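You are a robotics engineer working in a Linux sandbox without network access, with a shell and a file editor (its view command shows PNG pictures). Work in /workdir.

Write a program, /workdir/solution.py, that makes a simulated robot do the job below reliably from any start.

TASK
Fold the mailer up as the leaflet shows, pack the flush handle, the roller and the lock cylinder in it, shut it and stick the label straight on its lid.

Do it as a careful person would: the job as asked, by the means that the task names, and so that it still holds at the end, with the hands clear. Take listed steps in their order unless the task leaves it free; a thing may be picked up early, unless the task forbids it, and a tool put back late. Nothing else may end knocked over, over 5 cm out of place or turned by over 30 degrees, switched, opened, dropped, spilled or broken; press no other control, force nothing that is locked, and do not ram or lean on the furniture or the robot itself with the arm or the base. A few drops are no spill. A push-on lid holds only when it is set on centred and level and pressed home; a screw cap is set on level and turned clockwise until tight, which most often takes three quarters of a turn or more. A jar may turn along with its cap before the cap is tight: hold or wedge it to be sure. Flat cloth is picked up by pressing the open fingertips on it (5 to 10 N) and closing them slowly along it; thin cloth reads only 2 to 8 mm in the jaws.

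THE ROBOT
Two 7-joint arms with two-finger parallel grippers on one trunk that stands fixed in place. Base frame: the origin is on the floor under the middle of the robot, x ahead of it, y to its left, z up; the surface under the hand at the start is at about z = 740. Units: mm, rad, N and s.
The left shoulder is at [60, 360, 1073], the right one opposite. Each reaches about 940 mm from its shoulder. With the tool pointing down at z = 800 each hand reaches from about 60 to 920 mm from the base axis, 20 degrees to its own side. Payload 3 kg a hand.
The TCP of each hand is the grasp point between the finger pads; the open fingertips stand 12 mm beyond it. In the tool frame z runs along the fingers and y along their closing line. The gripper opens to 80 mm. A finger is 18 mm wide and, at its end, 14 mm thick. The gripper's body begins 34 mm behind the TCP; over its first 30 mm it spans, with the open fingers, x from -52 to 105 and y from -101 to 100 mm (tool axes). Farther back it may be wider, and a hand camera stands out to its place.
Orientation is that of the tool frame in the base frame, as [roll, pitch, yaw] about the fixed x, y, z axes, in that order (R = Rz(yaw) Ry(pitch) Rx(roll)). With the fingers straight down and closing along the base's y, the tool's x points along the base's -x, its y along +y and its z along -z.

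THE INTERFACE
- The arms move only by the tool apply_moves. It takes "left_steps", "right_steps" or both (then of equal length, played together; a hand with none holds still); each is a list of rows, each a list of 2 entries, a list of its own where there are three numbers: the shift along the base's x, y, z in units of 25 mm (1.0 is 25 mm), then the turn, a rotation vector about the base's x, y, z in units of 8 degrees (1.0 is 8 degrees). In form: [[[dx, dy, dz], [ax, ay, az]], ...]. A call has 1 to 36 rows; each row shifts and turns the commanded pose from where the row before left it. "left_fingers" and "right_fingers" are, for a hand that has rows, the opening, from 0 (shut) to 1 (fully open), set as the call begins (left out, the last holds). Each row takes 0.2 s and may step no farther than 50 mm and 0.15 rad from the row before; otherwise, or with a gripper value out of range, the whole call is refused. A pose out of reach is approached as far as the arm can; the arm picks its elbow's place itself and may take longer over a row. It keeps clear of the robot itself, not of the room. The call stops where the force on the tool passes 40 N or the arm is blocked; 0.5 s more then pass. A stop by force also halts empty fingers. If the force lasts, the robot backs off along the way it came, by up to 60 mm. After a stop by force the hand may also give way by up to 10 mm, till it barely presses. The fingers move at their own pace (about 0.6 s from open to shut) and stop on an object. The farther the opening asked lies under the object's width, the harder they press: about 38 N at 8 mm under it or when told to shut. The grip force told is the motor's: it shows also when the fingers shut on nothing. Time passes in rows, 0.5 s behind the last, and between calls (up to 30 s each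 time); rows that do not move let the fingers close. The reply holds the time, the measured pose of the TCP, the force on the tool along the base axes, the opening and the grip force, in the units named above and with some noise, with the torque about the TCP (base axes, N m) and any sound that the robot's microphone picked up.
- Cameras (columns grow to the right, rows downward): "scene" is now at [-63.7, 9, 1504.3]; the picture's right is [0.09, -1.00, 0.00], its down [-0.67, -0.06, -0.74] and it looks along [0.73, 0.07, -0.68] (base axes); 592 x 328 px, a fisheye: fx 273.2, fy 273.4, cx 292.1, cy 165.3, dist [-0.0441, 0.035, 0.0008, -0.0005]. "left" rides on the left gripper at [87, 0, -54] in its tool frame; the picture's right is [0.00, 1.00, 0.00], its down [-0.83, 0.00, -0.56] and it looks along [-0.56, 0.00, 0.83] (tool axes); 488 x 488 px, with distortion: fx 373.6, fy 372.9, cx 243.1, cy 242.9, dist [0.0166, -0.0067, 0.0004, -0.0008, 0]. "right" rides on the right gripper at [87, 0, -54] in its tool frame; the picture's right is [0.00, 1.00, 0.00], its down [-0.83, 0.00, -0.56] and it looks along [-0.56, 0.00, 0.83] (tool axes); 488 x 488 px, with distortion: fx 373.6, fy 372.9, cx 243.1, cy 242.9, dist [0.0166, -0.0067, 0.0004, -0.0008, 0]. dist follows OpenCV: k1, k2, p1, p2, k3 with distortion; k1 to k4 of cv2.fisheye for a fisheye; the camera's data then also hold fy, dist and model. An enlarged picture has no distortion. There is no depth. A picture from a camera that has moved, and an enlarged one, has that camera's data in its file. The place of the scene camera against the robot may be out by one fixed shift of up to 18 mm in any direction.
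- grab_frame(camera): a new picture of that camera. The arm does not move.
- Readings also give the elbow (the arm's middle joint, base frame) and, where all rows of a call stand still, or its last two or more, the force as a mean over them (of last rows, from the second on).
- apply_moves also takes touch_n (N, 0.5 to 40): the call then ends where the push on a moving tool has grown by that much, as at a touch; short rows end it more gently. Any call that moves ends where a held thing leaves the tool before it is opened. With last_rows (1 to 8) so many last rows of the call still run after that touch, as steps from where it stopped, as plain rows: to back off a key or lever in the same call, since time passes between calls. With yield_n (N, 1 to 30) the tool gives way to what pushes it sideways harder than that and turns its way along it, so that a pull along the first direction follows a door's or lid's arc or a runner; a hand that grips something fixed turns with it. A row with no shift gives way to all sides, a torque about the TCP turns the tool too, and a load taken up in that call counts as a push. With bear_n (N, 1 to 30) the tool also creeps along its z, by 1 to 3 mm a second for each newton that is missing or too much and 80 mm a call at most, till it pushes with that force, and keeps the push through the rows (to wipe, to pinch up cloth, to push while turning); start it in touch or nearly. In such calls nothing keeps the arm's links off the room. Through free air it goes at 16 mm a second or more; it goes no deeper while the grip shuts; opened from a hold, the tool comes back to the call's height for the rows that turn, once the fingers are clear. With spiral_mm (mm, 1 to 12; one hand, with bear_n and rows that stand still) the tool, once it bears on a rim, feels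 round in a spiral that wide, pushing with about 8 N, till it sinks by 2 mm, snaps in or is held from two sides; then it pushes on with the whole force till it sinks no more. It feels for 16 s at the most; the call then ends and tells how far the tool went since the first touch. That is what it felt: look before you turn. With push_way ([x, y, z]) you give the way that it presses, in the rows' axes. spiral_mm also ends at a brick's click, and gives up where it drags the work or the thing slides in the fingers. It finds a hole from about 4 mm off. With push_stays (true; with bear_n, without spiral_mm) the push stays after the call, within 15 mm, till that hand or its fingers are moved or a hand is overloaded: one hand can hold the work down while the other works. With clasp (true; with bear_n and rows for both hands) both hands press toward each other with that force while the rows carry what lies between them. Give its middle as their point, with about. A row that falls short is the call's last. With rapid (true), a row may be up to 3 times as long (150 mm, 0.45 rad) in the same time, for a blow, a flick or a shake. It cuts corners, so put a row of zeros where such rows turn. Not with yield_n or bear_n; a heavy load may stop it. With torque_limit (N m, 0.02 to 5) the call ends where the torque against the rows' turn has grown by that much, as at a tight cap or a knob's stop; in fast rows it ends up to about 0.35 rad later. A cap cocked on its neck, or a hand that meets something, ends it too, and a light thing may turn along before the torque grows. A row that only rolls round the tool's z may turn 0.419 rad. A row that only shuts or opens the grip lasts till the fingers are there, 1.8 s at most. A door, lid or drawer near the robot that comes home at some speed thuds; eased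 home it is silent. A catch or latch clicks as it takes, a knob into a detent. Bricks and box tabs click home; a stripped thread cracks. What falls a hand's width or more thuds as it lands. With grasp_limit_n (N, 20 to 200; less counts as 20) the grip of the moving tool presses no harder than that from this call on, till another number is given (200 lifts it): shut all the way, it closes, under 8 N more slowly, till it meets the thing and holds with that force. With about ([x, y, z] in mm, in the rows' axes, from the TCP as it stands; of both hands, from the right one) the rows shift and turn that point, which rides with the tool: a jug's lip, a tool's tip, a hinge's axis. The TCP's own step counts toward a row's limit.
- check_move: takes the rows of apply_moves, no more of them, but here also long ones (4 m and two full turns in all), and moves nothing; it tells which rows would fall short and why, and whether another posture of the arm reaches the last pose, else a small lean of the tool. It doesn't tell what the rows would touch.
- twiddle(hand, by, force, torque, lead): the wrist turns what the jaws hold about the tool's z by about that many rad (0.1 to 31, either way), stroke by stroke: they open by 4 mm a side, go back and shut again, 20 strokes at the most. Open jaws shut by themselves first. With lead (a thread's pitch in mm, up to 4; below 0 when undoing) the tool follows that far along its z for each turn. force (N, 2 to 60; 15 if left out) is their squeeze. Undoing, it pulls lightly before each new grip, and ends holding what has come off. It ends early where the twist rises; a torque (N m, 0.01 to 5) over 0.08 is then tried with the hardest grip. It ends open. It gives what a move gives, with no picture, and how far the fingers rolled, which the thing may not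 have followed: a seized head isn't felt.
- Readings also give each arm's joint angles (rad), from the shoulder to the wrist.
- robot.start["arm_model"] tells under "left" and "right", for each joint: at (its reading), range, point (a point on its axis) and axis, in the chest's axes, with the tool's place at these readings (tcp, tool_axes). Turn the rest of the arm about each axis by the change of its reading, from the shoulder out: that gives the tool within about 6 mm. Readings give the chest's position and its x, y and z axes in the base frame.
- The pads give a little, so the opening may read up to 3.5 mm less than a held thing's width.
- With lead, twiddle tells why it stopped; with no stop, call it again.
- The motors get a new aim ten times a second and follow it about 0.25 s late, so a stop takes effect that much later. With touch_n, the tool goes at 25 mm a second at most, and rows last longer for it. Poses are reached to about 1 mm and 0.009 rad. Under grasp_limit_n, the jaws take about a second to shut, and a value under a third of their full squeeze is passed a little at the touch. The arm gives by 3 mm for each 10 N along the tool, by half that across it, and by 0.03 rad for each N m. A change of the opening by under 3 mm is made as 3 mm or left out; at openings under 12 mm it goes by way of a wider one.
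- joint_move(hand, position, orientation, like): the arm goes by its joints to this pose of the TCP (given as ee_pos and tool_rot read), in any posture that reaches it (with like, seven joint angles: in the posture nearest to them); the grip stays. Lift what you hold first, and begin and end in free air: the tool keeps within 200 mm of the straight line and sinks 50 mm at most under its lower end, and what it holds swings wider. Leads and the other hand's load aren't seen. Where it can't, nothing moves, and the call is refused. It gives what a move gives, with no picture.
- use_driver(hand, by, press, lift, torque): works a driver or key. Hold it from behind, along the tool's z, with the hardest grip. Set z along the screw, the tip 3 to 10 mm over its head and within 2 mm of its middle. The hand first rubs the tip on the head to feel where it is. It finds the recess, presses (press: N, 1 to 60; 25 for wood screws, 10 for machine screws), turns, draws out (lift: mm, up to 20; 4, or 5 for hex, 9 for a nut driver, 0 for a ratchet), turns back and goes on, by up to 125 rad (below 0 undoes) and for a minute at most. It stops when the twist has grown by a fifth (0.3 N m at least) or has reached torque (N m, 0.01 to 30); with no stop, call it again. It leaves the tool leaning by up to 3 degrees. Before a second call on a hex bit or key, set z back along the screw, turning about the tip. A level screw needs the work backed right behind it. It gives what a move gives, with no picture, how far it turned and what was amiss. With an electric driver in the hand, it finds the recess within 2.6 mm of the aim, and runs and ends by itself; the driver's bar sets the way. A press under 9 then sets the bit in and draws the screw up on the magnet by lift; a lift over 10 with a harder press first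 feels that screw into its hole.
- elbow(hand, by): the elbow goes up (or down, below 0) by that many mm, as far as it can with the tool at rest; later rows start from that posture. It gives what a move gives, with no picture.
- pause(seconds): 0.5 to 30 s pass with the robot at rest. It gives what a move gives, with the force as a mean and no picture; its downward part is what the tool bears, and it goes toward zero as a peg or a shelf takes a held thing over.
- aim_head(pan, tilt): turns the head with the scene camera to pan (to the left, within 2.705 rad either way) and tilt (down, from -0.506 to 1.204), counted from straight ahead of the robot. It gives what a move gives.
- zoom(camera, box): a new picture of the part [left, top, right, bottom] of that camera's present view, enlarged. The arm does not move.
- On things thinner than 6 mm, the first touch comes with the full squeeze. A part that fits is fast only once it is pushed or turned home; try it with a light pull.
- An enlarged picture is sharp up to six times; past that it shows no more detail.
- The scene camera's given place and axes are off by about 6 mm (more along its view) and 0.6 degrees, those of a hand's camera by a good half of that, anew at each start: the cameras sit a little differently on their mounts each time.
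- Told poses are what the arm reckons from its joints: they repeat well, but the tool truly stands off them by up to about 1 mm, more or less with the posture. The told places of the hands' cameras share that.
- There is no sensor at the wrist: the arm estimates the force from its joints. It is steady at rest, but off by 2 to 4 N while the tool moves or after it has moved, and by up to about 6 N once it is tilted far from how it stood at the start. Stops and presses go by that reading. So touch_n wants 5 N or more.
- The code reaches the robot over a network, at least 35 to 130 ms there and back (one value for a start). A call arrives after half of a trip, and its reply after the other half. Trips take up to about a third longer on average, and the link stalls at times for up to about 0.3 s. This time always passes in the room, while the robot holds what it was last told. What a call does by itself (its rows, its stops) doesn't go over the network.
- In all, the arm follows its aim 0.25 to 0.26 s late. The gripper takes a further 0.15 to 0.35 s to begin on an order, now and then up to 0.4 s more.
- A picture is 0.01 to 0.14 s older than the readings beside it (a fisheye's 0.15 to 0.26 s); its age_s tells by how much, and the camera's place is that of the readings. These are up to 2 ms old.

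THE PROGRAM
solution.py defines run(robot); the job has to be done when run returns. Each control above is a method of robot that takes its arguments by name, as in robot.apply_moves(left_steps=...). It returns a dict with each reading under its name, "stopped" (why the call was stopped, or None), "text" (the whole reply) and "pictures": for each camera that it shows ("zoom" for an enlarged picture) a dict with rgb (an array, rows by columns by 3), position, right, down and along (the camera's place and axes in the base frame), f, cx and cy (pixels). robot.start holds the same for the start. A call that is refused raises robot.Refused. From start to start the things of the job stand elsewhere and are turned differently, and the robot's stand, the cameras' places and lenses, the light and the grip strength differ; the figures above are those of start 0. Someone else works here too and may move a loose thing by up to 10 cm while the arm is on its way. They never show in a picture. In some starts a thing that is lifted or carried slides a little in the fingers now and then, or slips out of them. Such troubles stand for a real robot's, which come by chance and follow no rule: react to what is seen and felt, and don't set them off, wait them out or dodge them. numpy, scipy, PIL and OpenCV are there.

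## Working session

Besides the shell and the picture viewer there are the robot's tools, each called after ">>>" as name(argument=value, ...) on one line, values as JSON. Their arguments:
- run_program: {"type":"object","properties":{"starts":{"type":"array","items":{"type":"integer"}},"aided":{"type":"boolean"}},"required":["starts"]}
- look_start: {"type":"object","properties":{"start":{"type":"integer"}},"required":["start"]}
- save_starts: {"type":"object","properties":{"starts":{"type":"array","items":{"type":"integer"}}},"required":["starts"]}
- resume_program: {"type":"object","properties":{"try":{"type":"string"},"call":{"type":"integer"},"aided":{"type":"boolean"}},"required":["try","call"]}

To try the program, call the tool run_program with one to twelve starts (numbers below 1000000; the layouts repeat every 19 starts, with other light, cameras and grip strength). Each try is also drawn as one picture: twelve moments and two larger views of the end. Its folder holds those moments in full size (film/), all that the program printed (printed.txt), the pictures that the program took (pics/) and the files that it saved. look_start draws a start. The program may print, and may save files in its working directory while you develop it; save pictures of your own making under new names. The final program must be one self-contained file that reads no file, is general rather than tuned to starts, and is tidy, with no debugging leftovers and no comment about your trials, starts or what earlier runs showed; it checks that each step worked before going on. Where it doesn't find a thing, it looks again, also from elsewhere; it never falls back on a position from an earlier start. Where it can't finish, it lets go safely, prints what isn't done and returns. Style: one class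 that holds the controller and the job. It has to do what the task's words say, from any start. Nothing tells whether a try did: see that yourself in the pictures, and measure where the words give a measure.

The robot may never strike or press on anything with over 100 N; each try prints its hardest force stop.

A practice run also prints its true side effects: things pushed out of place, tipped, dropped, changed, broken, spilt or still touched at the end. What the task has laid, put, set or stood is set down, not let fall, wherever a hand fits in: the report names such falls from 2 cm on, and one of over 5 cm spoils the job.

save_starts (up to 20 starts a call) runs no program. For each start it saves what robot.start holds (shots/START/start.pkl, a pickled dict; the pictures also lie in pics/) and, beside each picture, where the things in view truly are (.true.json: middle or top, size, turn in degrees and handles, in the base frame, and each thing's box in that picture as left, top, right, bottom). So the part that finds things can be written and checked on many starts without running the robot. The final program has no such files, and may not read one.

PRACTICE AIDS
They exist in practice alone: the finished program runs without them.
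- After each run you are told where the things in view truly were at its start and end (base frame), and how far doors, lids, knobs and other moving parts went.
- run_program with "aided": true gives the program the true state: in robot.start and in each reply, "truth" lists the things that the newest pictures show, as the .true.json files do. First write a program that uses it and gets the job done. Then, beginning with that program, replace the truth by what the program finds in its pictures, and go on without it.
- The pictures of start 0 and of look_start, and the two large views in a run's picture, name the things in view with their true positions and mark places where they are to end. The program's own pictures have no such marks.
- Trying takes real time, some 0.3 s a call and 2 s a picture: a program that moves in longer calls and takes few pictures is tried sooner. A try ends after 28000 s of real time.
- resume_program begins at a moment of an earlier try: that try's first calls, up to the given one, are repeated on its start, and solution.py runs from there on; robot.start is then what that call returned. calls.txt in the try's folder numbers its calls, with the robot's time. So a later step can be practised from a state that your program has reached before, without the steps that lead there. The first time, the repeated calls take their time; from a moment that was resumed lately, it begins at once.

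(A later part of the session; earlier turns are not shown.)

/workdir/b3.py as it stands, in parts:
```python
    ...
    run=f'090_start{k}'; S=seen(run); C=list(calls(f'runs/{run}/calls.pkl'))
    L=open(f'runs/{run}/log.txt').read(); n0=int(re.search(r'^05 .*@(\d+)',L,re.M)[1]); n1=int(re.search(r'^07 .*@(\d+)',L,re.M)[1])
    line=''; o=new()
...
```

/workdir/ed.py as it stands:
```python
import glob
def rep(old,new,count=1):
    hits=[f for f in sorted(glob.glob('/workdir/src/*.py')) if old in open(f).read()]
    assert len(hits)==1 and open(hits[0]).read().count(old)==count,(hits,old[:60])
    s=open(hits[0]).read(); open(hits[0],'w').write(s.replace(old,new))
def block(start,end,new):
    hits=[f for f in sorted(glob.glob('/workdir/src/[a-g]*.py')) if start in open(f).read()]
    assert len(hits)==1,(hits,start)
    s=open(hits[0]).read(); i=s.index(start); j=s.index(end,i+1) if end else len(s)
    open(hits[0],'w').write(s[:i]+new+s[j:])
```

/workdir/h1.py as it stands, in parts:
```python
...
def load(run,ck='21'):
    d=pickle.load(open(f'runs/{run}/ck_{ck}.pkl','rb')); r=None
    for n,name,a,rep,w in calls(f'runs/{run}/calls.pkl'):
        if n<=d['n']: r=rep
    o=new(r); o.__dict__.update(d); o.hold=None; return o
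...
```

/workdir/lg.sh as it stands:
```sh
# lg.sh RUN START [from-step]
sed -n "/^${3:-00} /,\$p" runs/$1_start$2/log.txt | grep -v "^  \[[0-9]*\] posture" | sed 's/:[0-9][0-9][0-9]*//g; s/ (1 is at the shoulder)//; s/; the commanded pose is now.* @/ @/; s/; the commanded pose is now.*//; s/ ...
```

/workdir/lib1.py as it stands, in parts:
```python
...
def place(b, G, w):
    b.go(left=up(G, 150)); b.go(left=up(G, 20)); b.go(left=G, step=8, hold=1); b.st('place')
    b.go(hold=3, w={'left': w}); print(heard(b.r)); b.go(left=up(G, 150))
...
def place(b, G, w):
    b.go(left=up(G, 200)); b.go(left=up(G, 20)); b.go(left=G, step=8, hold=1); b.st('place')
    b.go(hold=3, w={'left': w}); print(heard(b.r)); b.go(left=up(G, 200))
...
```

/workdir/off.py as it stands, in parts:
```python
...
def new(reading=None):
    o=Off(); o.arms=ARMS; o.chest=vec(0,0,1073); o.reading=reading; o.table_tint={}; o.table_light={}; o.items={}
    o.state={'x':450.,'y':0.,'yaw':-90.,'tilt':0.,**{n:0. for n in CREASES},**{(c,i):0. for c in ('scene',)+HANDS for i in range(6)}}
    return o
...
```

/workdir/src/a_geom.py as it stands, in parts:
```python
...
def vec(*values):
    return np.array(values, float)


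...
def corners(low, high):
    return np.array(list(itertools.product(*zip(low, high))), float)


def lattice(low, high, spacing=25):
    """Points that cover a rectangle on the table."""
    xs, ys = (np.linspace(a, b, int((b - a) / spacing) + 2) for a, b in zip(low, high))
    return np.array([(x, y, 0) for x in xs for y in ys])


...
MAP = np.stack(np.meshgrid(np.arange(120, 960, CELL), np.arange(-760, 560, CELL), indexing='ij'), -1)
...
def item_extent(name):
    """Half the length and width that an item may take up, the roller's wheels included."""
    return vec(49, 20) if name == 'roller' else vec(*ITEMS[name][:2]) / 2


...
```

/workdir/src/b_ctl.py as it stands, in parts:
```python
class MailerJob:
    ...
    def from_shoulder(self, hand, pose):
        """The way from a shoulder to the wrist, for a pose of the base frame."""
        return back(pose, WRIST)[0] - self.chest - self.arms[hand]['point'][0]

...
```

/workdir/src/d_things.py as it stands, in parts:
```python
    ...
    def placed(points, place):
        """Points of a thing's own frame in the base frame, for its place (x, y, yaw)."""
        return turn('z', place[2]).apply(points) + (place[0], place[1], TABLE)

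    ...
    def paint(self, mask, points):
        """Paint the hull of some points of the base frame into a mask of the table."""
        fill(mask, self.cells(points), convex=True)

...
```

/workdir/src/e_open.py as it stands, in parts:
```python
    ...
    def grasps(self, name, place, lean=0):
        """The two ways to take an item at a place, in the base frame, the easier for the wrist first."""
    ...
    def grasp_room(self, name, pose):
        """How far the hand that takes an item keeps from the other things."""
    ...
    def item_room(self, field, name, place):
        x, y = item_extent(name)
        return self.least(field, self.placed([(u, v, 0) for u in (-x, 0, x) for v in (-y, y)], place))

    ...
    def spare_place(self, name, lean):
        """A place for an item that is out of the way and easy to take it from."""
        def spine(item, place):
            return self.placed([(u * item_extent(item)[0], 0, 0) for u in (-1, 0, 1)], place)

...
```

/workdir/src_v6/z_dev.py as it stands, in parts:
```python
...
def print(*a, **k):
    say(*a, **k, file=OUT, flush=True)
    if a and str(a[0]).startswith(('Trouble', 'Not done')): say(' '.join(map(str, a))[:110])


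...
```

```bash
cd /workdir; cp -r src src_v7; W=230 sh lg.sh 109 3002 21 | head -24; W=230 sh lg.sh 109 3006 01; W=230 sh lg.sh 109 3006 16 | head; grep -h "hold \|label 60.5 \[" runs/109*/log.txt | awk '/hold/{h=$0} /label/{if(h){print h, $0; h=""}}' | cut -c1-150
```

```text
21 sticking the label on @507 t=1062 cpu=33
  [508] label 60.5 None (array([377.8, -33.1,  75. ]), -96.0, 0, 'rel -2') 
  [509] label 75.0 [ 359.4 -404.2  263.6] ([359.0, -407.0, 815.0], -96.0, 0, 'rel -2') mine -2.3
  [511] suit right 0.55 True [ 322. -430.  843.] suit < peel_label < put_label_on
  [513] label 75.0 [ 358.1 -408.5  263.6] ([359.0, -407.0, 815.0], -96.0, 0, 'rel -2') mine -2.3
  [514] STOP stopped in row 7 (right hand): the force on the tool changed by as much as was asked; the  @ peel_label < put_label_on
        r p[381. -57.  79.] e[-22.3  11.4 -25. ] F[-1. -1.  4.] o56.3 q[ 1.8 -0.1 -2.3  2.9  1.3  0.8 -0.3]
  [514] raised at peel_label < put_label_on
Trouble in sticking the label on: stopped in row 7 (right hand): the force on the tool changed by as much as was asked; the commanded pose now lies on the row's line, as far along as the tool got
  [518] look 0.67 moved[0.  1.5 0.1] err[ 0.1 -1.7  0.1]  
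  [519] label 60.5 None (array([377.5, -34.8,  75. ]), -96.0, 0, 'rel -2') 
  [520] label 75.0 [ 359.5 -404.7  263.9] ([359.0, -407.0, 815.0], -96.0, 0, 'rel -2') mine -2.3
  [521] suit right 0.59 True [ 322. -431.  843.] suit < peel_label < put_label_on
  [523] label 75.0 [ 358.1 -408.7  263.5] ([359.0, -407.0, 815.0], -96.0, 0, 'rel -2') mine -2.6
  [524] STOP stopped in row 7 (right hand): the force on the tool passed its limit at 40 N (the reading @ peel_label < put_label_on
        r p[383. -60.  79.] e[-21.1  11.1 -23.9] F[ 1. -2. -0.] o56.0 q[ 1.7 -0.1 -2.3  2.9  1.3  0.8 -0.3]
  [524] raised at peel_label < put_label_on
Trouble in sticking the label on: stopped in row 7 (right hand): the force on the tool passed its limit at 40 N (the readings are from after the stop)
  [528] look 0.69 moved[-0.1  1.7 -0.1] err[0.4 0.8 0.1]  
  [529] label 60.5 None (array([380. , -34.5,  75. ]), -96.0, 0, 'rel -2') 
  [530] label 75.0 [ 359.2 -404.6  263.7] ([359.0, -407.0, 815.0], -96.0, 0, 'rel -2') mine -2.4
  [531] suit right 0.57 True [ 322. -431.  843.] suit < peel_label < put_label_on
  [533] label 75.0 [ 358.1 -408.7  263.9] ([359.0, -407.0, 815.0], -96.0, 0, 'rel -2') mine -2.2
  [534] STOP stopped in row 7 (right hand): the force on the tool changed by as much as was asked; the  @ peel_label < put_label_on
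01 making room @20 t=28 cpu=2
  [21] label 75.0 [ 500.4 -426.6  300.7] ([499.0, -429.0, 815.0], -59.0, 0, 'rel 35') mine 34.8
  edge 228.0 start [ 330.6 -131.5  -94. ] stage [ 462.  -20. -120.] work [462.   0. -90.] 9
  [25] aside flush handle [569.8  72.4 110.7] [708. 195. 120.] 0
  [39] locate flush handle [711.4 197.6 120. ] changed 4 err [ 2.4 -1.4] -0
  [39] aside lock cylinder [478.5 164.5  76.9] [708. 210.  30.] 0
  [44] locate lock cylinder [482.1 168.8  76.6] changed 6 err [ 3.1 -0.2] 1
  [52] STOP stopped in row 4 (left hand): the force on the tool changed by as much as was asked; the c @ set_down < set_aside < clear_way < make_room
        l p[-367.  354.   34.] e[ -0.1   1.5 -13. ] F[ 1. -0. -1.] o59.6 q[-0.6  1.2  1.1  1.6 -1.2  1.1 -0.2]
  [55] locate lock cylinder [712.  204.8  28.9] changed 7 err [ 6.  -7.2] -1
  [55] aside roller [308.9 183.6  89.4] [328. 210.  30.] 35
  [69] locate roller [329.4 216.9  23.9] changed 7 err [ 6.4 -0.1] -0
  [71] look 0.82 moved[-0.6  0.5  0. ] err[ 0.5 -0.2 -0. ]  
  cages 9 [(8, {'left': ((-1, -1), 180), 'right': ((1, 1), 90)}), (6, {'left': ((-1, -1), 180), 'right': ((1, 1), 90)})]
  [73] suit left 0.61 True [271.  50. 812.] suit < <genexpr> < slide_blank < make_room
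  [74] suit right 0.46 True [ 396. -307.  812.] suit < <genexpr> < slide_blank < make_room
  [76] suit left 0.61 True [271.  50. 812.] slide_blank
  [77] suit right 0.46 True [ 396. -307.  812.] slide_blank
  [87] look 0.92 moved[-3.  2.  0.] err[ 0.1 -0.8 -0.3]  
  [88] look 0.92 moved[-0.1  0.8  0.3] err[ 0.  -0.7 -0.2]  
02 creasing the right inner wall @88 t=135 cpu=13
  [90] suit right 0.57 True [ 327. -245.  765.] raise_flap
  [107] look 0.90 moved[-2.  -6.3  0.2] err[0.7 0.9 0.1]  Rtop=9(-3) Rinner=92(+4)
03 creasing the left inner wall @107 t=180 cpu=14
  [127] look 0.88 moved[-0.7  1.1 -0.1] err[ 0.6 -0.1  0.4]  Ltop=9(-3) Linner=92(+5) Rinner=83(+12)
04 creasing the front wall @127 t=226 cpu=15
  [129] suit left 0.17 True [597. 100. 810.] rock_forward
  [130] suit right 0.36 True [ 424. -206.  810.] rock_forward
  [131] ease left 0.39 [ 0.1  1.4  1.   0.7 -0.8  2.2  0.2] go < travel < rock_forward
  [136] ease left 0.18 [-1.4  0.7  1.7  2.8 -1.5  0.7  1.6] rock_forward
  [143] look 0.86 moved[0. 0. 0.] err[-0.1 -1.3  0.2]  Linner=83(+9) Rinner=83(+8)
05 folding the right back ear @143 t=268 cpu=16
  [161] look 0.90 moved[-0.9 -2.7 -0.2] err[ 0.6 -0.2 -0. ]  Linner=83(+9) Rinner=83(+7)
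06 folding the left back ear @161 t=308 cpu=17
  [180] look 0.90 moved[-0.6  0.2  0. ] err[ 0.1 -0.2  0.5]  Ltop=6(-6) Linner=83(+9) Rinner=83(+7)
07 raising the front wall @180 t=350 cpu=18
  [194] look 0.90 moved[-0.1  0.2  0.5] err[ 0.4 -0.8 -0.1]  Ltop=6(-7) Linner=83(+8) Rinner=83(+7)
08 standing the front wall upright @194 t=394 cpu=18
  [215] look 0.85 moved[-1.4 -2.2  0.1] err[-0.2 -0.4  0.3]  Lfe=-1(-2) Ltop=6(-6) Linner=83(+8) Rfe=-1(-2) Rinner=74(+2)
09 folding the left front ear @215 t=452 cpu=20
  [235] look 0.87 moved[-0.8 -1.6 -0.3] err[ 0.2 -0.3  0.6]  Ltop=6(-6) Linner=83(+8)
10 folding the right front ear @235 t=498 cpu=20
  [256] look 0.87 moved[0.8 0.3 0.4] err[-0.2 -1.  -0.2]  Linner=74(+2) Rfe=80(+2)
11 rolling up the right side @256 t=546 cpu=21
  [274] look 0.83 moved[ 0.2 -2.   0.2] err[ 0.2 -0.4 -0.1]  front=83(-1) back=28(-1) Rbe=87(+1)
  [292] STOP stopped in row 3 (right hand): the held thing left the tool @ roll_side < <genexpr> < lock_side < fold_right_side
        l p[-119.   16.   36.] e[ 1.5 -0.4  4.4] F[ 1. -0.  1.] o2.6 q[-0.8  1.1  1.2  2.4 -1.7  0.9  1.2] | r p[103.  -7.  38.] e[ 4.5  1.4 -1.5] F[0. 2. 2.] o16.8 q[-0.7  0.9  1.1  2.4 -1.4  0.8  1.4]
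  [294] STOP stopped in row 3 (right hand): the held thing left the tool @ roll_side < <genexpr> < lock_side < fold_right_side
        l p[-120.   16.   35.] e[ 1.1 -0.5  3.9] F[ 1. -0.  0.] o2.6 q[-0.8  1.1  1.1  2.4 -1.7  0.9  1.2] | r p[104.  -8.  36.] e[ 2.3 -0.2 -0.7] F[-0.  1.  2.] o12.4 q[-0.7  0.9  1.1  2.4 -1.4  0.8  1.4]
  [300] heard: click, click roll_side < <genexpr> < lock_side < fold_right_side
  [306] look 0.70 moved[-4.2  2.4 -3.9] err[-0.1  0.4 -0.3]  Router=90(+0) Rtop=87(+3)
12 rolling up the left side @306 t=642 cpu=23
  [335] heard: click, click roll_side < <genexpr> < lock_side < fold_left_side
  [342] look 0.71 moved[-1.9  0.6  0.3] err[-0.2 -0.5  0.2]  Louter=90(+0) Ltop=89(+1)
13 folding the tuck @342 t=712 cpu=23
  [364] look 0.80 moved[-1.8  0.5 -0.2] err[0.6 0.  0.6]  back=90(+0) lid=-54(+2) tuck=67(+1) Lbe=90(+0) Lfe=90(+0) Linner=91(-1) Rinner=93(-3)
14 folding the left wing @364 t=758 cpu=24
  [380] look 0.84 moved[-1.6  1.   0.4] err[-0.3 -0.3  0. ]  Lwing=90(+2)
15 folding the right wing @380 t=801 cpu=25
  [397] look 0.85 moved[-0.7  0.3 -0. ] err[-0.9 -0.2  0.6]  Rwing=90(+1)
16 packing the flush handle @397 t=847 cpu=26
  [414] raised at seek < seek_item < locate < locate
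Trouble in packing the flush handle: the flush handle is not in sight
  [416] look 0.83 moved[ 0.9  0.2 -0.6] err[-0.8 -0.3  0.6]  
  [434] raised at seek < seek_item < locate < locate
Trouble in packing the flush handle: the flush handle is not in sight
  [436] look 0.79 moved[ 0.8  0.3 -0.6] err[-0.2  0.8  0.5]  
  [454] raised at seek < seek_item < locate < locate
Trouble in packing the flush handle: the flush handle is not in sight
  [456] look 0.86 moved[ 0.2 -0.8 -0.5] err[-0.8  0.3  0.6]  
  [473] raised at seek < seek_item < locate < locate
Trouble in packing the flush handle: the flush handle is not in sight
  [475] look 0.84 moved[ 0.8 -0.3 -0.6] err[-0.8  0.3  0.6]  
  [493] raised at seek < seek_item < locate < locate
Trouble in packing the flush handle: the flush handle is not in sight
  [495] look 0.80 moved[ 0.8 -0.3 -0.6] err[-0.7  0.5  0.5]  
  [513] raised at seek < seek_item < locate < locate
Trouble in packing the flush handle: the flush handle is not in sight
Not done: packing the flush handle, packing the roller, packing the lock cylinder, raising the lid, shutting the lid, sticking the label on, pressing the label down
end @515 t=1076
16 packing the flush handle @397 t=847 cpu=26
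  [414] raised at seek < seek_item < locate < locate
Trouble in packing the flush handle: the flush handle is not in sight
  [416] look 0.83 moved[ 0.9  0.2 -0.6] err[-0.8 -0.3  0.6]  
  [434] raised at seek < seek_item < locate < locate
Trouble in packing the flush handle: the flush handle is not in sight
  [436] look 0.79 moved[ 0.8  0.3 -0.6] err[-0.2  0.8  0.5]  
  [454] raised at seek < seek_item < locate < locate
Trouble in packing the flush handle: the flush handle is not in sight
  [456] look 0.86 moved[ 0.2 -0.8 -0.5] err[-0.8  0.3  0.6]  
  hold (45, -1)   [546] label 60.5 [413.5 -43.  263.1] (array([16.3,  2. , 60. ]), -97.0, 2, 'rel 0') mine -0.1
  hold (0, 1)   [539] label 60.5 [459.1 -55.4 263.2] (array([20.9,  2.1, 60. ]), -97.0, 2, 'rel 0') mine -0.3
  hold (0, 1)   [525] label 60.5 [449.3 -59.2 268.6] (array([19.4,  0.7, 60. ]), -92.0, 2, 'rel -1') mine -0.8
  hold (45, -1)   [544] label 60.5 [453.1 -34.9 265.3] (array([17.7,  0.3, 60. ]), -95.0, 2, 'rel -1') mine -0.2
  hold (45, -1)   [546] label 60.5 [442.9  -9.9 264.5] (array([19.7,  0.3, 60. ]), -95.0, 2, 'rel 0') mine -0.3
  hold (0, 1)   [536] label 60.5 [465.9  41.1 266.6] (array([18. ,  1.8, 60. ]), -94.0, 3, 'rel 0') mine 0.0
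  hold (45, -1)   [549] label 60.5 [416.3 -88.5 262.3] (array([18.3, -3.3, 60. ]), -98.0, 2, 'rel 0') mine -1.3
  hold (0, 1)   [512] label 60.5 [455.1 -52.6 263.9] (array([19.9,  2.2, 60. ]), -96.0, 2, 'rel 0') mine -0.2
  hold (45, -1)   [565] label 60.5 [426.3 -31.8 268.6] (array([18.3,  2.1, 60. ]), -92.0, 2, 'rel 0') mine -0.2
  hold (45, -1)   [535] label 60.5 [401.1 -16.2 262.5] (array([18.3, -3. , 60. ]), -98.0, 2, 'rel -1') mine -2.4
```

```bash
cd /workdir && cat > h2.py <<'EOF'
# map of spare places: h2.py RUN...
from t import *
ims=[]
for run in sys.argv[1:]:
    d=pickle.load(open(f'runs/{run}/ck_02.pkl','rb')); o=new(); o.__dict__.update(d)
    im=np.zeros(MAP.shape[:2]+(3,),np.uint8)
    im[o.room>0]=(90,90,90); im[(o.room>8)&(o.off_way>14)&(MAP[...,0]>o.edge)]=(0,140,0); im[o.off_way<=0]=(120,60,0)
    st=np.linalg.norm(np.dstack([MAP-(60,360),np.full(MAP.shape[:2],745+219-1073)]),axis=-1)
    im[np.abs(st-670)<2]=255; im[np.abs(st-390)<2]=255
    for n,p in o.items.items():
        x,y=item_extent(n); m=np.zeros(MAP.shape[:2],np.uint8); o.paint(m,o.placed(corners((-x,-y,0),(x,y,0)),p)); im[m>0]=(0,0,255)
    im=cv2.resize(im[::-1,::-1],None,fx=1.6,fy=1.6,interpolation=0); cv2.putText(im,run+' L%d'%(int(run.split('start')[1])%19),(5,15),0,.5,(0,255,255)); ims.append(im)
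while len(ims)%3: ims.append(0*ims[0])
cv2.imwrite('v.png',np.vstack([np.hstack(ims[i:i+3]) for i in range(0,len(ims),3)]))
EOF
python3 h2.py $(ls runs | grep ^109); grep -h aside runs/109*/log.txt | grep -v "<" | cut -c1-100 | paste - - 
```

```text
  [25] aside flush handle [464.7 196.2  79.3] [648. 200. 120.] 0	  [40] aside roller [361.2 232.  171.9] [708. 245. 120.] 0
  [56] aside lock cylinder [333.  165.5  93.7] [548. 260.  90.] 0	  [25] aside flush handle [671.4 198.7  25.4] [688. 220. 150.] 0
  [39] aside lock cylinder [529.9 197.2  65.4] [548. 250. 120.] 0	  [53] aside roller [456.1 219.1 106.1] [748. 265. 150.] 0
  [25] aside flush handle [551.  185.7 177.7] [588. 265. 150.] 0	  [39] aside lock cylinder [402.8 245.9  95.4] [708. 310.  60.] 0
  [55] aside roller [311.7 229.3  57.9] [588. 325. 150.] 35	  [25] aside flush handle [577.1  84.2  92.9] [704. 190. 120.] 0
  [39] aside roller [393.8 200.6 151.4] [784. 205. 120.] 0	  [55] aside lock cylinder [508.8 221.7 111.3] [364. 205.  60.] 0
  [25] aside flush handle [443.7 302.2  34.8] [676. 275. 120.] 0	  [40] aside roller [333.3 258.9  96. ] [416. 335.   0.] 35
  [25] aside flush handle [569.8  72.4 110.7] [708. 195. 120.] 0	  [39] aside lock cylinder [478.5 164.5  76.9] [708. 210.  30.] 0
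  [55] aside roller [308.9 183.6  89.4] [328. 210.  30.] 35	  [25] aside flush handle [593.4 178.  176.7] [628. 280.   0.] 0
  [39] aside roller [426.8 231.4 153.4] [708. 310.   0.] 0	  [449] aside lock cylinder [319.7 222.1  62.2] [428. 280.   0.] 35
  [25] aside lock cylinder [570.1 282.8 119.3] [616. 355. 150.] 0	  [39] aside roller [491.2 333.3  66.6] [716. 370. 150.] 0
  [25] aside flush handle [589.3  86.7  36.9] [688. 130. 120.] 0	  [39] aside roller [358.4 120.3  20.1] [268. 145.   0.] 0
  [55] aside lock cylinder [463.7 158.   69.9] [768. 145. 120.] 0	  [429] aside roller [268.8 145.    3. ] [508. 190.   0.] 35
  [25] aside lock cylinder [467.8 177.8 133.9] [688. 205.  90.] 0	  [39] aside roller [373.9 143.3 122.4] [568. 250.   0.] 0
  [25] aside roller [629.1 231.6 162.7] [648. 255. 120.] 0	  [39] aside flush handle [519.4 227.9  94.8] [728. 285. 120.] 0
  [55] aside lock cylinder [430.3 284.   98.6] [528. 300.  60.] 0	  [25] aside flush handle [552.1 146.8  83.5] [708. 180. 120.] 0
  [39] aside roller [323.6 180.3  44.5] [548. 255.   0.] 0	  [55] aside lock cylinder [436.  211.2 123.7] [648. 210. 120.] 0
```

View /workdir/v.png

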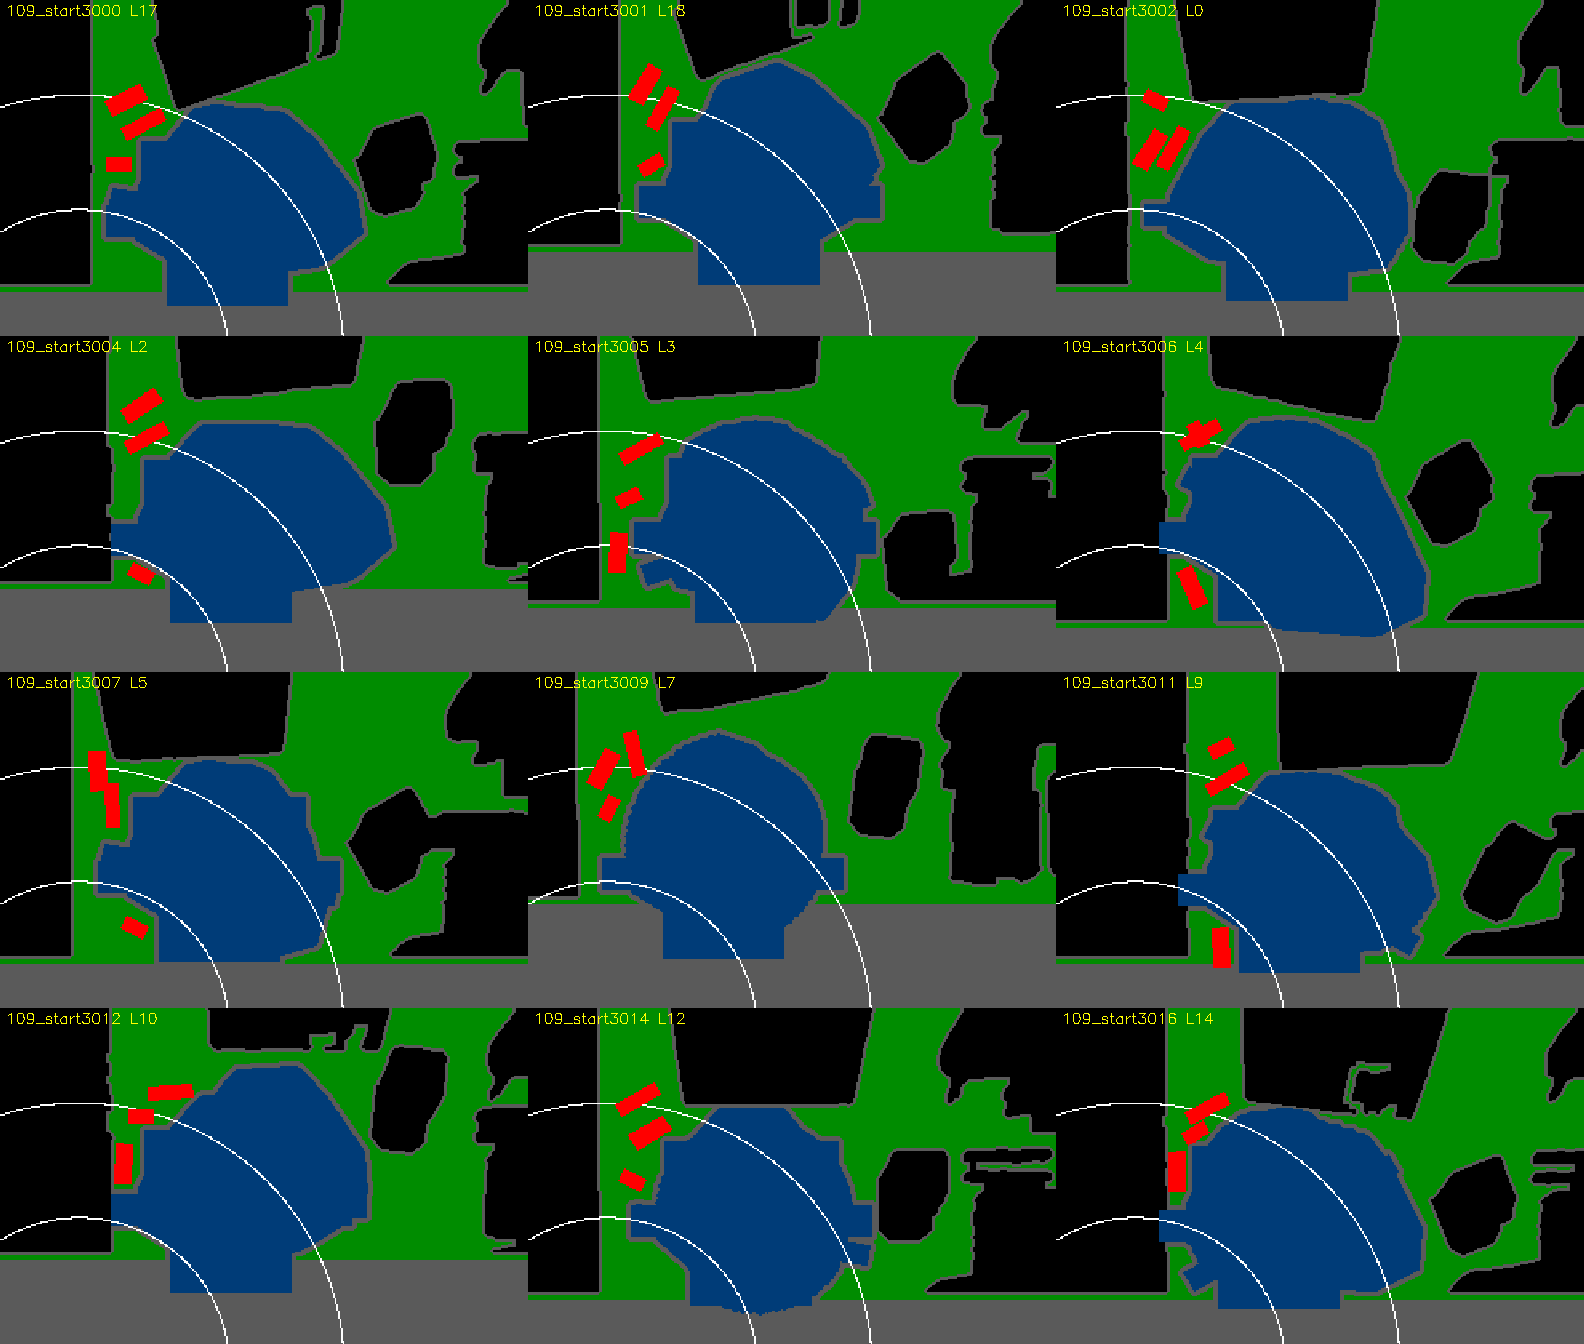

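```bash
cd /workdir && python3 - <<'EOF'
from ed import *
block("""        def spine(item, place):""", """        return max((vec(x, y, yaw)""", """        def footprint(item, place):
            return self.placed(lattice(-item_extent(item), item_extent(item), 15), place)

        def worth(place):
            off_way = self.item_room(self.off_way, name, place)
            room = min(off_way, self.item_room(self.room, name, place) + 6)
            if room < 14:
                return room - 1e5
            poses = [self.grasps(name, place, angle)[0] for angle in (0, lean)]
            stretches = [np.linalg.norm(self.from_shoulder('left', pose)) for pose in poses]
            gap = np.linalg.norm(footprint(name, place)[:, None] - others, axis=-1).min()
            return (np.interp(self.grasp_room(name, poses[0]), (-50, 0, 12), (-1500, 0, 96))
                    + np.interp(gap, (0, 28, 45), (-3000, 0, 60)) + 3 * min(off_way, 30)
                    - np.interp(max(stretches), (670, 735, 835), (0, 200, 2000)) - 5 * max(390 - min(stretches), 0)
                    - 0.2 * np.linalg.norm(place[:2] - self.items[name][:2]))

        others = np.concatenate([footprint(*item) for item in self.items.items() if item[0] != name])
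""")
EOF
cat > h3.py <<'EOF'
from t import *
import re
ims=[]
for run in sys.argv[2:]:
    d=pickle.load(open(f'runs/{run}/ck_02.pkl','rb')); o=new(); o.__dict__.update(d); order=[]
    for l in open(f'runs/{run}/log.txt'):
        if l.startswith('02 '): break
        m=re.search(r'\] aside (.*?) \[(.*?)\] \[.*\] (\d+)',l)
        if m and m[1] not in [n for n,_ in order]: o.items[m[1]]=vec(*map(float,m[2].split())); order.append((m[1],int(m[3])))
    t0=time.time()
    for n,lean in order: o.items[n]=o.spare_place(n,lean)
    F={n:o.placed(lattice(-item_extent(n),item_extent(n),5),p) for n,p in o.items.items()}
    gap=min(np.linalg.norm(F[a][:,None]-F[b],axis=-1).min() for a,b in itertools.combinations(F,2))
    print(run,int(run.split('start')[1])%19,'gap %.0f'%gap,' '.join('%s %.0f/%.0f/%.0f'%(n[0],np.linalg.norm(o.from_shoulder('left',o.grasps(n,p)[0])),max(o.grasp_room(n,g) for g in o.grasps(n,p)),o.item_room(o.off_way,n,p)) for n,p in o.items.items()),'%.0fs'%(time.time()-t0))
    im=np.zeros(MAP.shape[:2]+(3,),np.uint8)
    im[o.room>0]=(90,90,90); im[(o.room>8)&(o.off_way>14)&(MAP[...,0]>o.edge)]=(0,140,0); im[o.off_way<=0]=(120,60,0)
    for n,p in o.items.items():
        x,y=item_extent(n); m=np.zeros(MAP.shape[:2],np.uint8); o.paint(m,o.placed(corners((-x,-y,0),(x,y,0)),p)); im[m>0]=(0,0,255)
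    im=im[::-1,::-1][:,:170].copy(); cv2.putText(im,run[9:]+' L%d'%(int(run.split('start')[1])%19),(5,15),0,.5,(0,255,255)); ims.append(im)
while len(ims)%6: ims.append(0*ims[0])
cv2.imwrite(sys.argv[1],np.vstack([np.hstack(ims[i:i+6]) for i in range(0,len(ims),6)]))
EOF
(python3 h3.py v/a.png $(ls runs | grep ^109) > o1.txt 2>&1 & python3 h3.py v/b.png 103_start2490 103_start2495 103_start2497 103_start2502 103_start2504 093_start35 093_start30 093_start42 098_start1819 098_start2289 103_start2506 098_start401 > o2.txt 2>&1; wait); cat o1.txt o2.txt; W=200 sh lg.sh 109 3009 04; for s in 3005 3007; do grep -A1 "STOP.*slide_blank" runs/109_start$s/log.txt | cut -c1-220; done
```

```text
109_start3000 17 gap 38 f 605/14/30 r 667/17/93 l 491/7/24 4s
109_start3001 18 gap 30 f 634/15/30 r 725/14/88 l 531/17/24 3s
109_start3002 0 gap 48 f 529/46/32 r 297/51/26 l 660/18/101 4s
109_start3004 2 gap 31 f 661/7/37 r 726/15/93 l 358/20/15 2s
109_start3005 3 gap 61 f 619/27/41 r 302/12/22 l 508/8/48 2s
109_start3006 4 gap 39 f 664/14/24 r 326/14/16 l 748/0/106 2s
109_start3007 5 gap 34 f 564/35/40 r 294/5/31 l 314/15/28 2s
109_start3009 7 gap 33 f 688/22/12 r 685/5/74 l 566/19/29 2s
109_start3011 9 gap 31 f 663/7/34 r 725/15/94 l 332/45/16 3s
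109_start3012 10 gap 25 f 726/24/13 r 553/-20/15 l 664/29/18 2s
109_start3014 12 gap 48 f 669/12/109 r 607/33/30 l 486/19/31 4s
109_start3016 14 gap 31 f 667/7/39 r 732/15/102 l 511/13/23 2s
103_start2490 1 gap 43 f 275/128/16 r 585/25/54 l 484/22/36 1s
103_start2495 6 gap 23 f 730/6/129 r 610/8/19 l 664/12/72 3s
103_start2497 8 gap 35 f 676/11/29 r 351/40/18 l 741/12/100 3s
103_start2502 13 gap 85 f 657/53/37 r 325/61/16 l 512/43/35 3s
103_start2504 15 gap 32 f 671/82/42 r 628/16/59 l 529/36/47 3s
093_start35 16 gap 29 f 604/21/37 r 740/11/30 l 690/5/112 4s
093_start30 11 gap 28 f 669/4/35 r 270/7/19 l 729/4/104 3s
093_start42 4 gap 30 f 670/14/16 r 330/12/18 l 731/-4/93 3s
098_start1819 14 gap 42 f 654/18/35 r 312/40/21 l 714/12/112 3s
098_start2289 9 gap 35 f 659/11/35 r 316/1/16 l 722/1/105 3s
103_start2506 17 gap 45 f 531/25/38 r 669/29/84 l 320/82/17 4s
098_start401 2 gap 31 f 669/7/24 r 733/10/84 l 362/12/15 2s
04 creasing the front wall @128 t=224 cpu=15
  [129] suit left -0.22 True [530. 239. 810.] rock_forward
  [131] suit right 0.21 True [ 524. -112.  810.] rock_forward
  [137] ease left -0.28 [-1.9  0.3  2.1  2.9 -1.3  0.3  1.5] rock_forward
  [138] ! left hand out of reach, approached as far as the arm can: row 9 (row 9: joint 7 at its end; short by 5.0 mm and 0.017 rad) rock_forward
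  [138] raised at rock_forward
Trouble in creasing the front wall: a hand fell short of its way
  [143] look 0.82 moved[ 36. -36.   2.] err[ 2.  -0.2 -0.6]  
  [145] suit left 0.21 True [554. 211. 810.] rock_forward
  [147] suit right 0.17 True [ 563. -140.  810.] rock_forward
  [153] ease left 0.22 [-1.4  1.1  1.6  2.8 -1.7  1.   1.5] rock_forward
  [160] look 0.89 moved[-2.  0.  0.] err[ 2.3 -0.4  0. ]  Linner=85(+6)
05 folding the right back ear @160 t=283 cpu=18
  [178] look 0.87 moved[-2.3 -2.6 -0. ] err[ 2.1 -0.5 -0.3]  
06 folding the left back ear @178 t=323 cpu=19
  [197] look 0.84 moved[-2.1  0.5  0.3] err[ 2.1 -1.1 -0.3]  
07 raising the front wall @197 t=365 cpu=19
  [211] look 0.89 moved[-0.1  1.1  0.3] err[ 1.7 -1.2 -0.1]  
08 standing the front wall upright @211 t=410 cpu=20
  [231] look 0.89 moved[-1.7  1.2  0.1] err[ 1.6 -1.1 -0. ]  Linner=74(+1)
09 folding the left front ear @231 t=461 cpu=21
  [239] suit left 0.43 True [394. 210. 830.] pinch
  [252] look 0.90 moved[-1.6 -0.9  0. ] err[ 1.6 -1.  -0.1]  
10 folding the right front ear @252 t=508 cpu=22
  [272] look 0.88 moved[-1.6  2.   0.1] err[ 1.3 -1.1 -0.1]  
11 rolling up the right side @272 t=552 cpu=23
  [290] look 0.84 moved[-2.3 -1.9  0.1] err[2.  0.1 0.1]  front=84(+0) back=27(-2) Rbe=86(+0) Rfe=80(-1) Rtop=6(+0) Rinner=72(+1)
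  [307] STOP stopped in row 3 (right hand): the held thing left the tool @ roll_side < <genexpr> < lock_side < fold_right_side
        l p[-119.   16.   37.] e[ 1.7 -0.5  5.1] F[-2. -0.  1.] o2.6 q[-0.9  0.9  1.1  2.5 -1.6  0.6  1.1] | r p[98. -7. 40.] e[ 3.2  0.8 -3. ] F[-3.  2.  1.] o23.3 q[-0.6  1.2  1.2  2.2 -1.4  1.   1.
  [315] heard: click, click roll_side < <genexpr> < lock_side < fold_right_side
  [321] look 0.80 moved[-4.   2.9 -4.1] err[ 2.3 -0.4 -0.4]  
12 rolling up the left side @321 t=649 cpu=24
  [343] STOP stopped in row 3 (left hand): the held thing left the tool @ roll_side < <genexpr> < lock_side < fold_left_side
        l p[-100.   -7.   39.] e[-4.5  0.8 -4.1] F[-4.  1. -2.] o18.5 q[-0.8  0.8  1.1  2.4 -1.3  0.7  1.2] | r p[ 68. -57.  50.] e[0.4 0.6 0.2] F[0. 1. 0.] o2.9 q[-0.8  1.4  1.2  2.4 -1.9  0.7  0.2]
  [351] heard: click, click roll_side < <genexpr> < lock_side < fold_left_side
  [358] look 0.85 moved[-1.3 -0.6  0.4] err[ 1.9 -1.  -0.5]  
13 folding the tuck @358 t=716 cpu=24
  [380] look 0.86 moved[-0.9  1.  -0.5] err[ 1.4 -0.8  0.4]  back=90(-1) lid=-54(+2) tuck=67(+0) Lbe=90(+0) Lfe=90(+0) Louter=90(+0) Ltop=90(+0) Linner=90(+0)
14 folding the left wing @380 t=764 cpu=26
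  [396] look 0.85 moved[-0.4  0.8 -0.4] err[ 1.4 -1.6  0.3]  
15 folding the right wing @396 t=806 cpu=26
  [413] look 0.87 moved[-1.4  1.6 -0.3] err[ 1.1 -1.1  0.1]  
16 packing the flush handle @413 t=852 cpu=27
  [432] in_tray flush handle True (array([-31.9,   7.2,  11. ]), 0, 1)
  [434] look 0.86 moved[-1.1  1.1 -0.1] err[ 1.2 -1.5  0.1]  
17 packing the roller @434 t=884 cpu=28
  [453] in_tray roller True (array([64.8, 11.4, 11. ]), 0, 90)
  [455] look 0.87 moved[ 0.8 -2.5  0.9] err[ 1.3 -0.9  0. ]  
18 packing the lock cylinder @455 t=914 cpu=29
  [474] in_tray lock cylinder True (array([-18.9, -30.6,  10. ]), 8, -1)
  [476] look 0.90 moved[-1.3  0.9 -0. ] err[ 1.6 -0.6  0.1]  
19 raising the lid @476 t=946 cpu=30
  [496] look 0.84 moved[-0.6  0.6 -0.1] err[ 1.3 -0.7  0.2]  lid=-13(+3) tuck=54(-2) Lwing=90(+1)
20 shutting the lid @496 t=989 cpu=32
  [512] look 0.78 moved[-1.3  0.7 -0.2] err[ 1.2 -0.9  0.6]  lid=92(-4) tuck=88(+2)
21 sticking the label on @512 t=1032 cpu=33
  [513] label 60.5 None (array([369.2, 160.1,  75. ]), -97.0, 0, 'rel -3') 
  [514] label 75.0 [ 602.4 -316.6  262.7] ([602.0, -318.0, 815.0], -97.0, 0, 'rel -3') mine -3.9
  [518] label 75.0 [ 603.3 -318.4  263.1] ([602.0, -318.0, 815.0], -97.0, 0, 'rel -3') mine -3.5
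  hold (0, 1)
  [531] STOP stopped in row 14 (right hand): the force on the tool changed by as much as was asked; the @ lay_label < lay_label < put_label_on
        r p[ 18. -22.  84.] e[  0.3   0.2 -14.5] F[-3.  1.  2.] o0.2 q[-0.3  0.9  1.2  2.2 -1.6  1.   0.4]
  [536] label 60.5 [465.9  41.1 266.6] (array([18. ,  1.8, 60. ]), -94.0, 3, 'rel 0') mine 0.0
  [537] look 0.82 moved[-0.2  0.9 -0.6] err[ 1.3 -0.6  0.4]  
22 pressing the label down @537 t=1085 cpu=41
  [538] label 60.5 [466.1  40.8 266.6] (array([18.4,  0.9, 60. ]), -94.0, 3, 'rel 0') mine 0.3
  [543] STOP stopped in row 5 (right hand): the force on the tool changed by as much as was asked; the  @ press_label
        r p[19. 39. 74.] e[-0.2  0.8 -5.1] F[-0.  2.  1.] o22.3 q[-0.3  1.   1.1  2.  -1.2  1.   1.5]
  [546] STOP stopped in row 5 (right hand): the force on the tool changed by as much as was asked; the  @ press_label
        r p[19. 19. 74.] e[-0.4 -0.8 -5.2] F[-2.  2.  0.] o25.0 q[-0.3  1.   1.1  2.  -1.2  1.   1.5]
  [549] STOP stopped in row 5 (right hand): the force on the tool changed by as much as was asked; the  @ press_label
        r p[20.  2. 73.] e[-0.   0.3 -5.4] F[ 0. -0.  1.] o25.0 q[-0.3  1.   1.1  2.  -1.1  1.   1.5]
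  [552] STOP stopped in row 5 (right hand): the force on the tool changed by as much as was asked; the  @ press_label
        r p[ 20. -16.  72.] e[ 0.1 -0.2 -5.7] F[1. 0. 0.] o25.0 q[-0.3  1.   1.1  2.1 -1.2  0.9  1.6]
  [555] STOP stopped in row 5 (right hand): the force on the tool changed by as much as was asked; the  @ press_label
        r p[ 20. -34.  72.] e[ 0.2  0.3 -5.9] F[-1.  2.  0.] o25.2 q[-0.3  0.9  1.1  2.1 -1.1  0.9  1.6]
  [558] look 0.81 moved[-1.3  1.6 -0.4] err[ 1.4 -1.1  0.4]  
end @558 t=1112
  [83] STOP stopped in row 23 (right hand): the force on the tool passed its limit at 40 N (the readin @ slide_blank:1385 < make_room:1137
        l p[ -27. -162.   14.] e[144.5 -93.7   0.9] F[ 0. -1.  0.] o0.0 q[-0.8  1.1  1.1  2.3 -1.5  0.9  0.7] | r p[ 84. 187.  14.] e[-83.  113.9   0.4] F[ 0.  0. -0.] o9.8 q[ 0.2  0.4  0.1  2.8 -0.6  0.  -3.2]
  [68] STOP stopped in row 11 (right hand): the force on the tool passed its limit at 40 N (the readin @ slide_blank:1385 < make_room:1137
        l p[-206.  -47.   13.] e[-34.   21.4  -0.2] F[ 2.  1. -1.] o0.0 q[-1.   1.2  1.2  2.6 -1.7  1.1 -1.8] | r p[122. 119.  14.] e[-45.3  45.3   0.8] F[-1.  1.  0.] o9.9 q[ 0.4  0.4  0.   2.7 -0.1  0.1 -0.8]
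```

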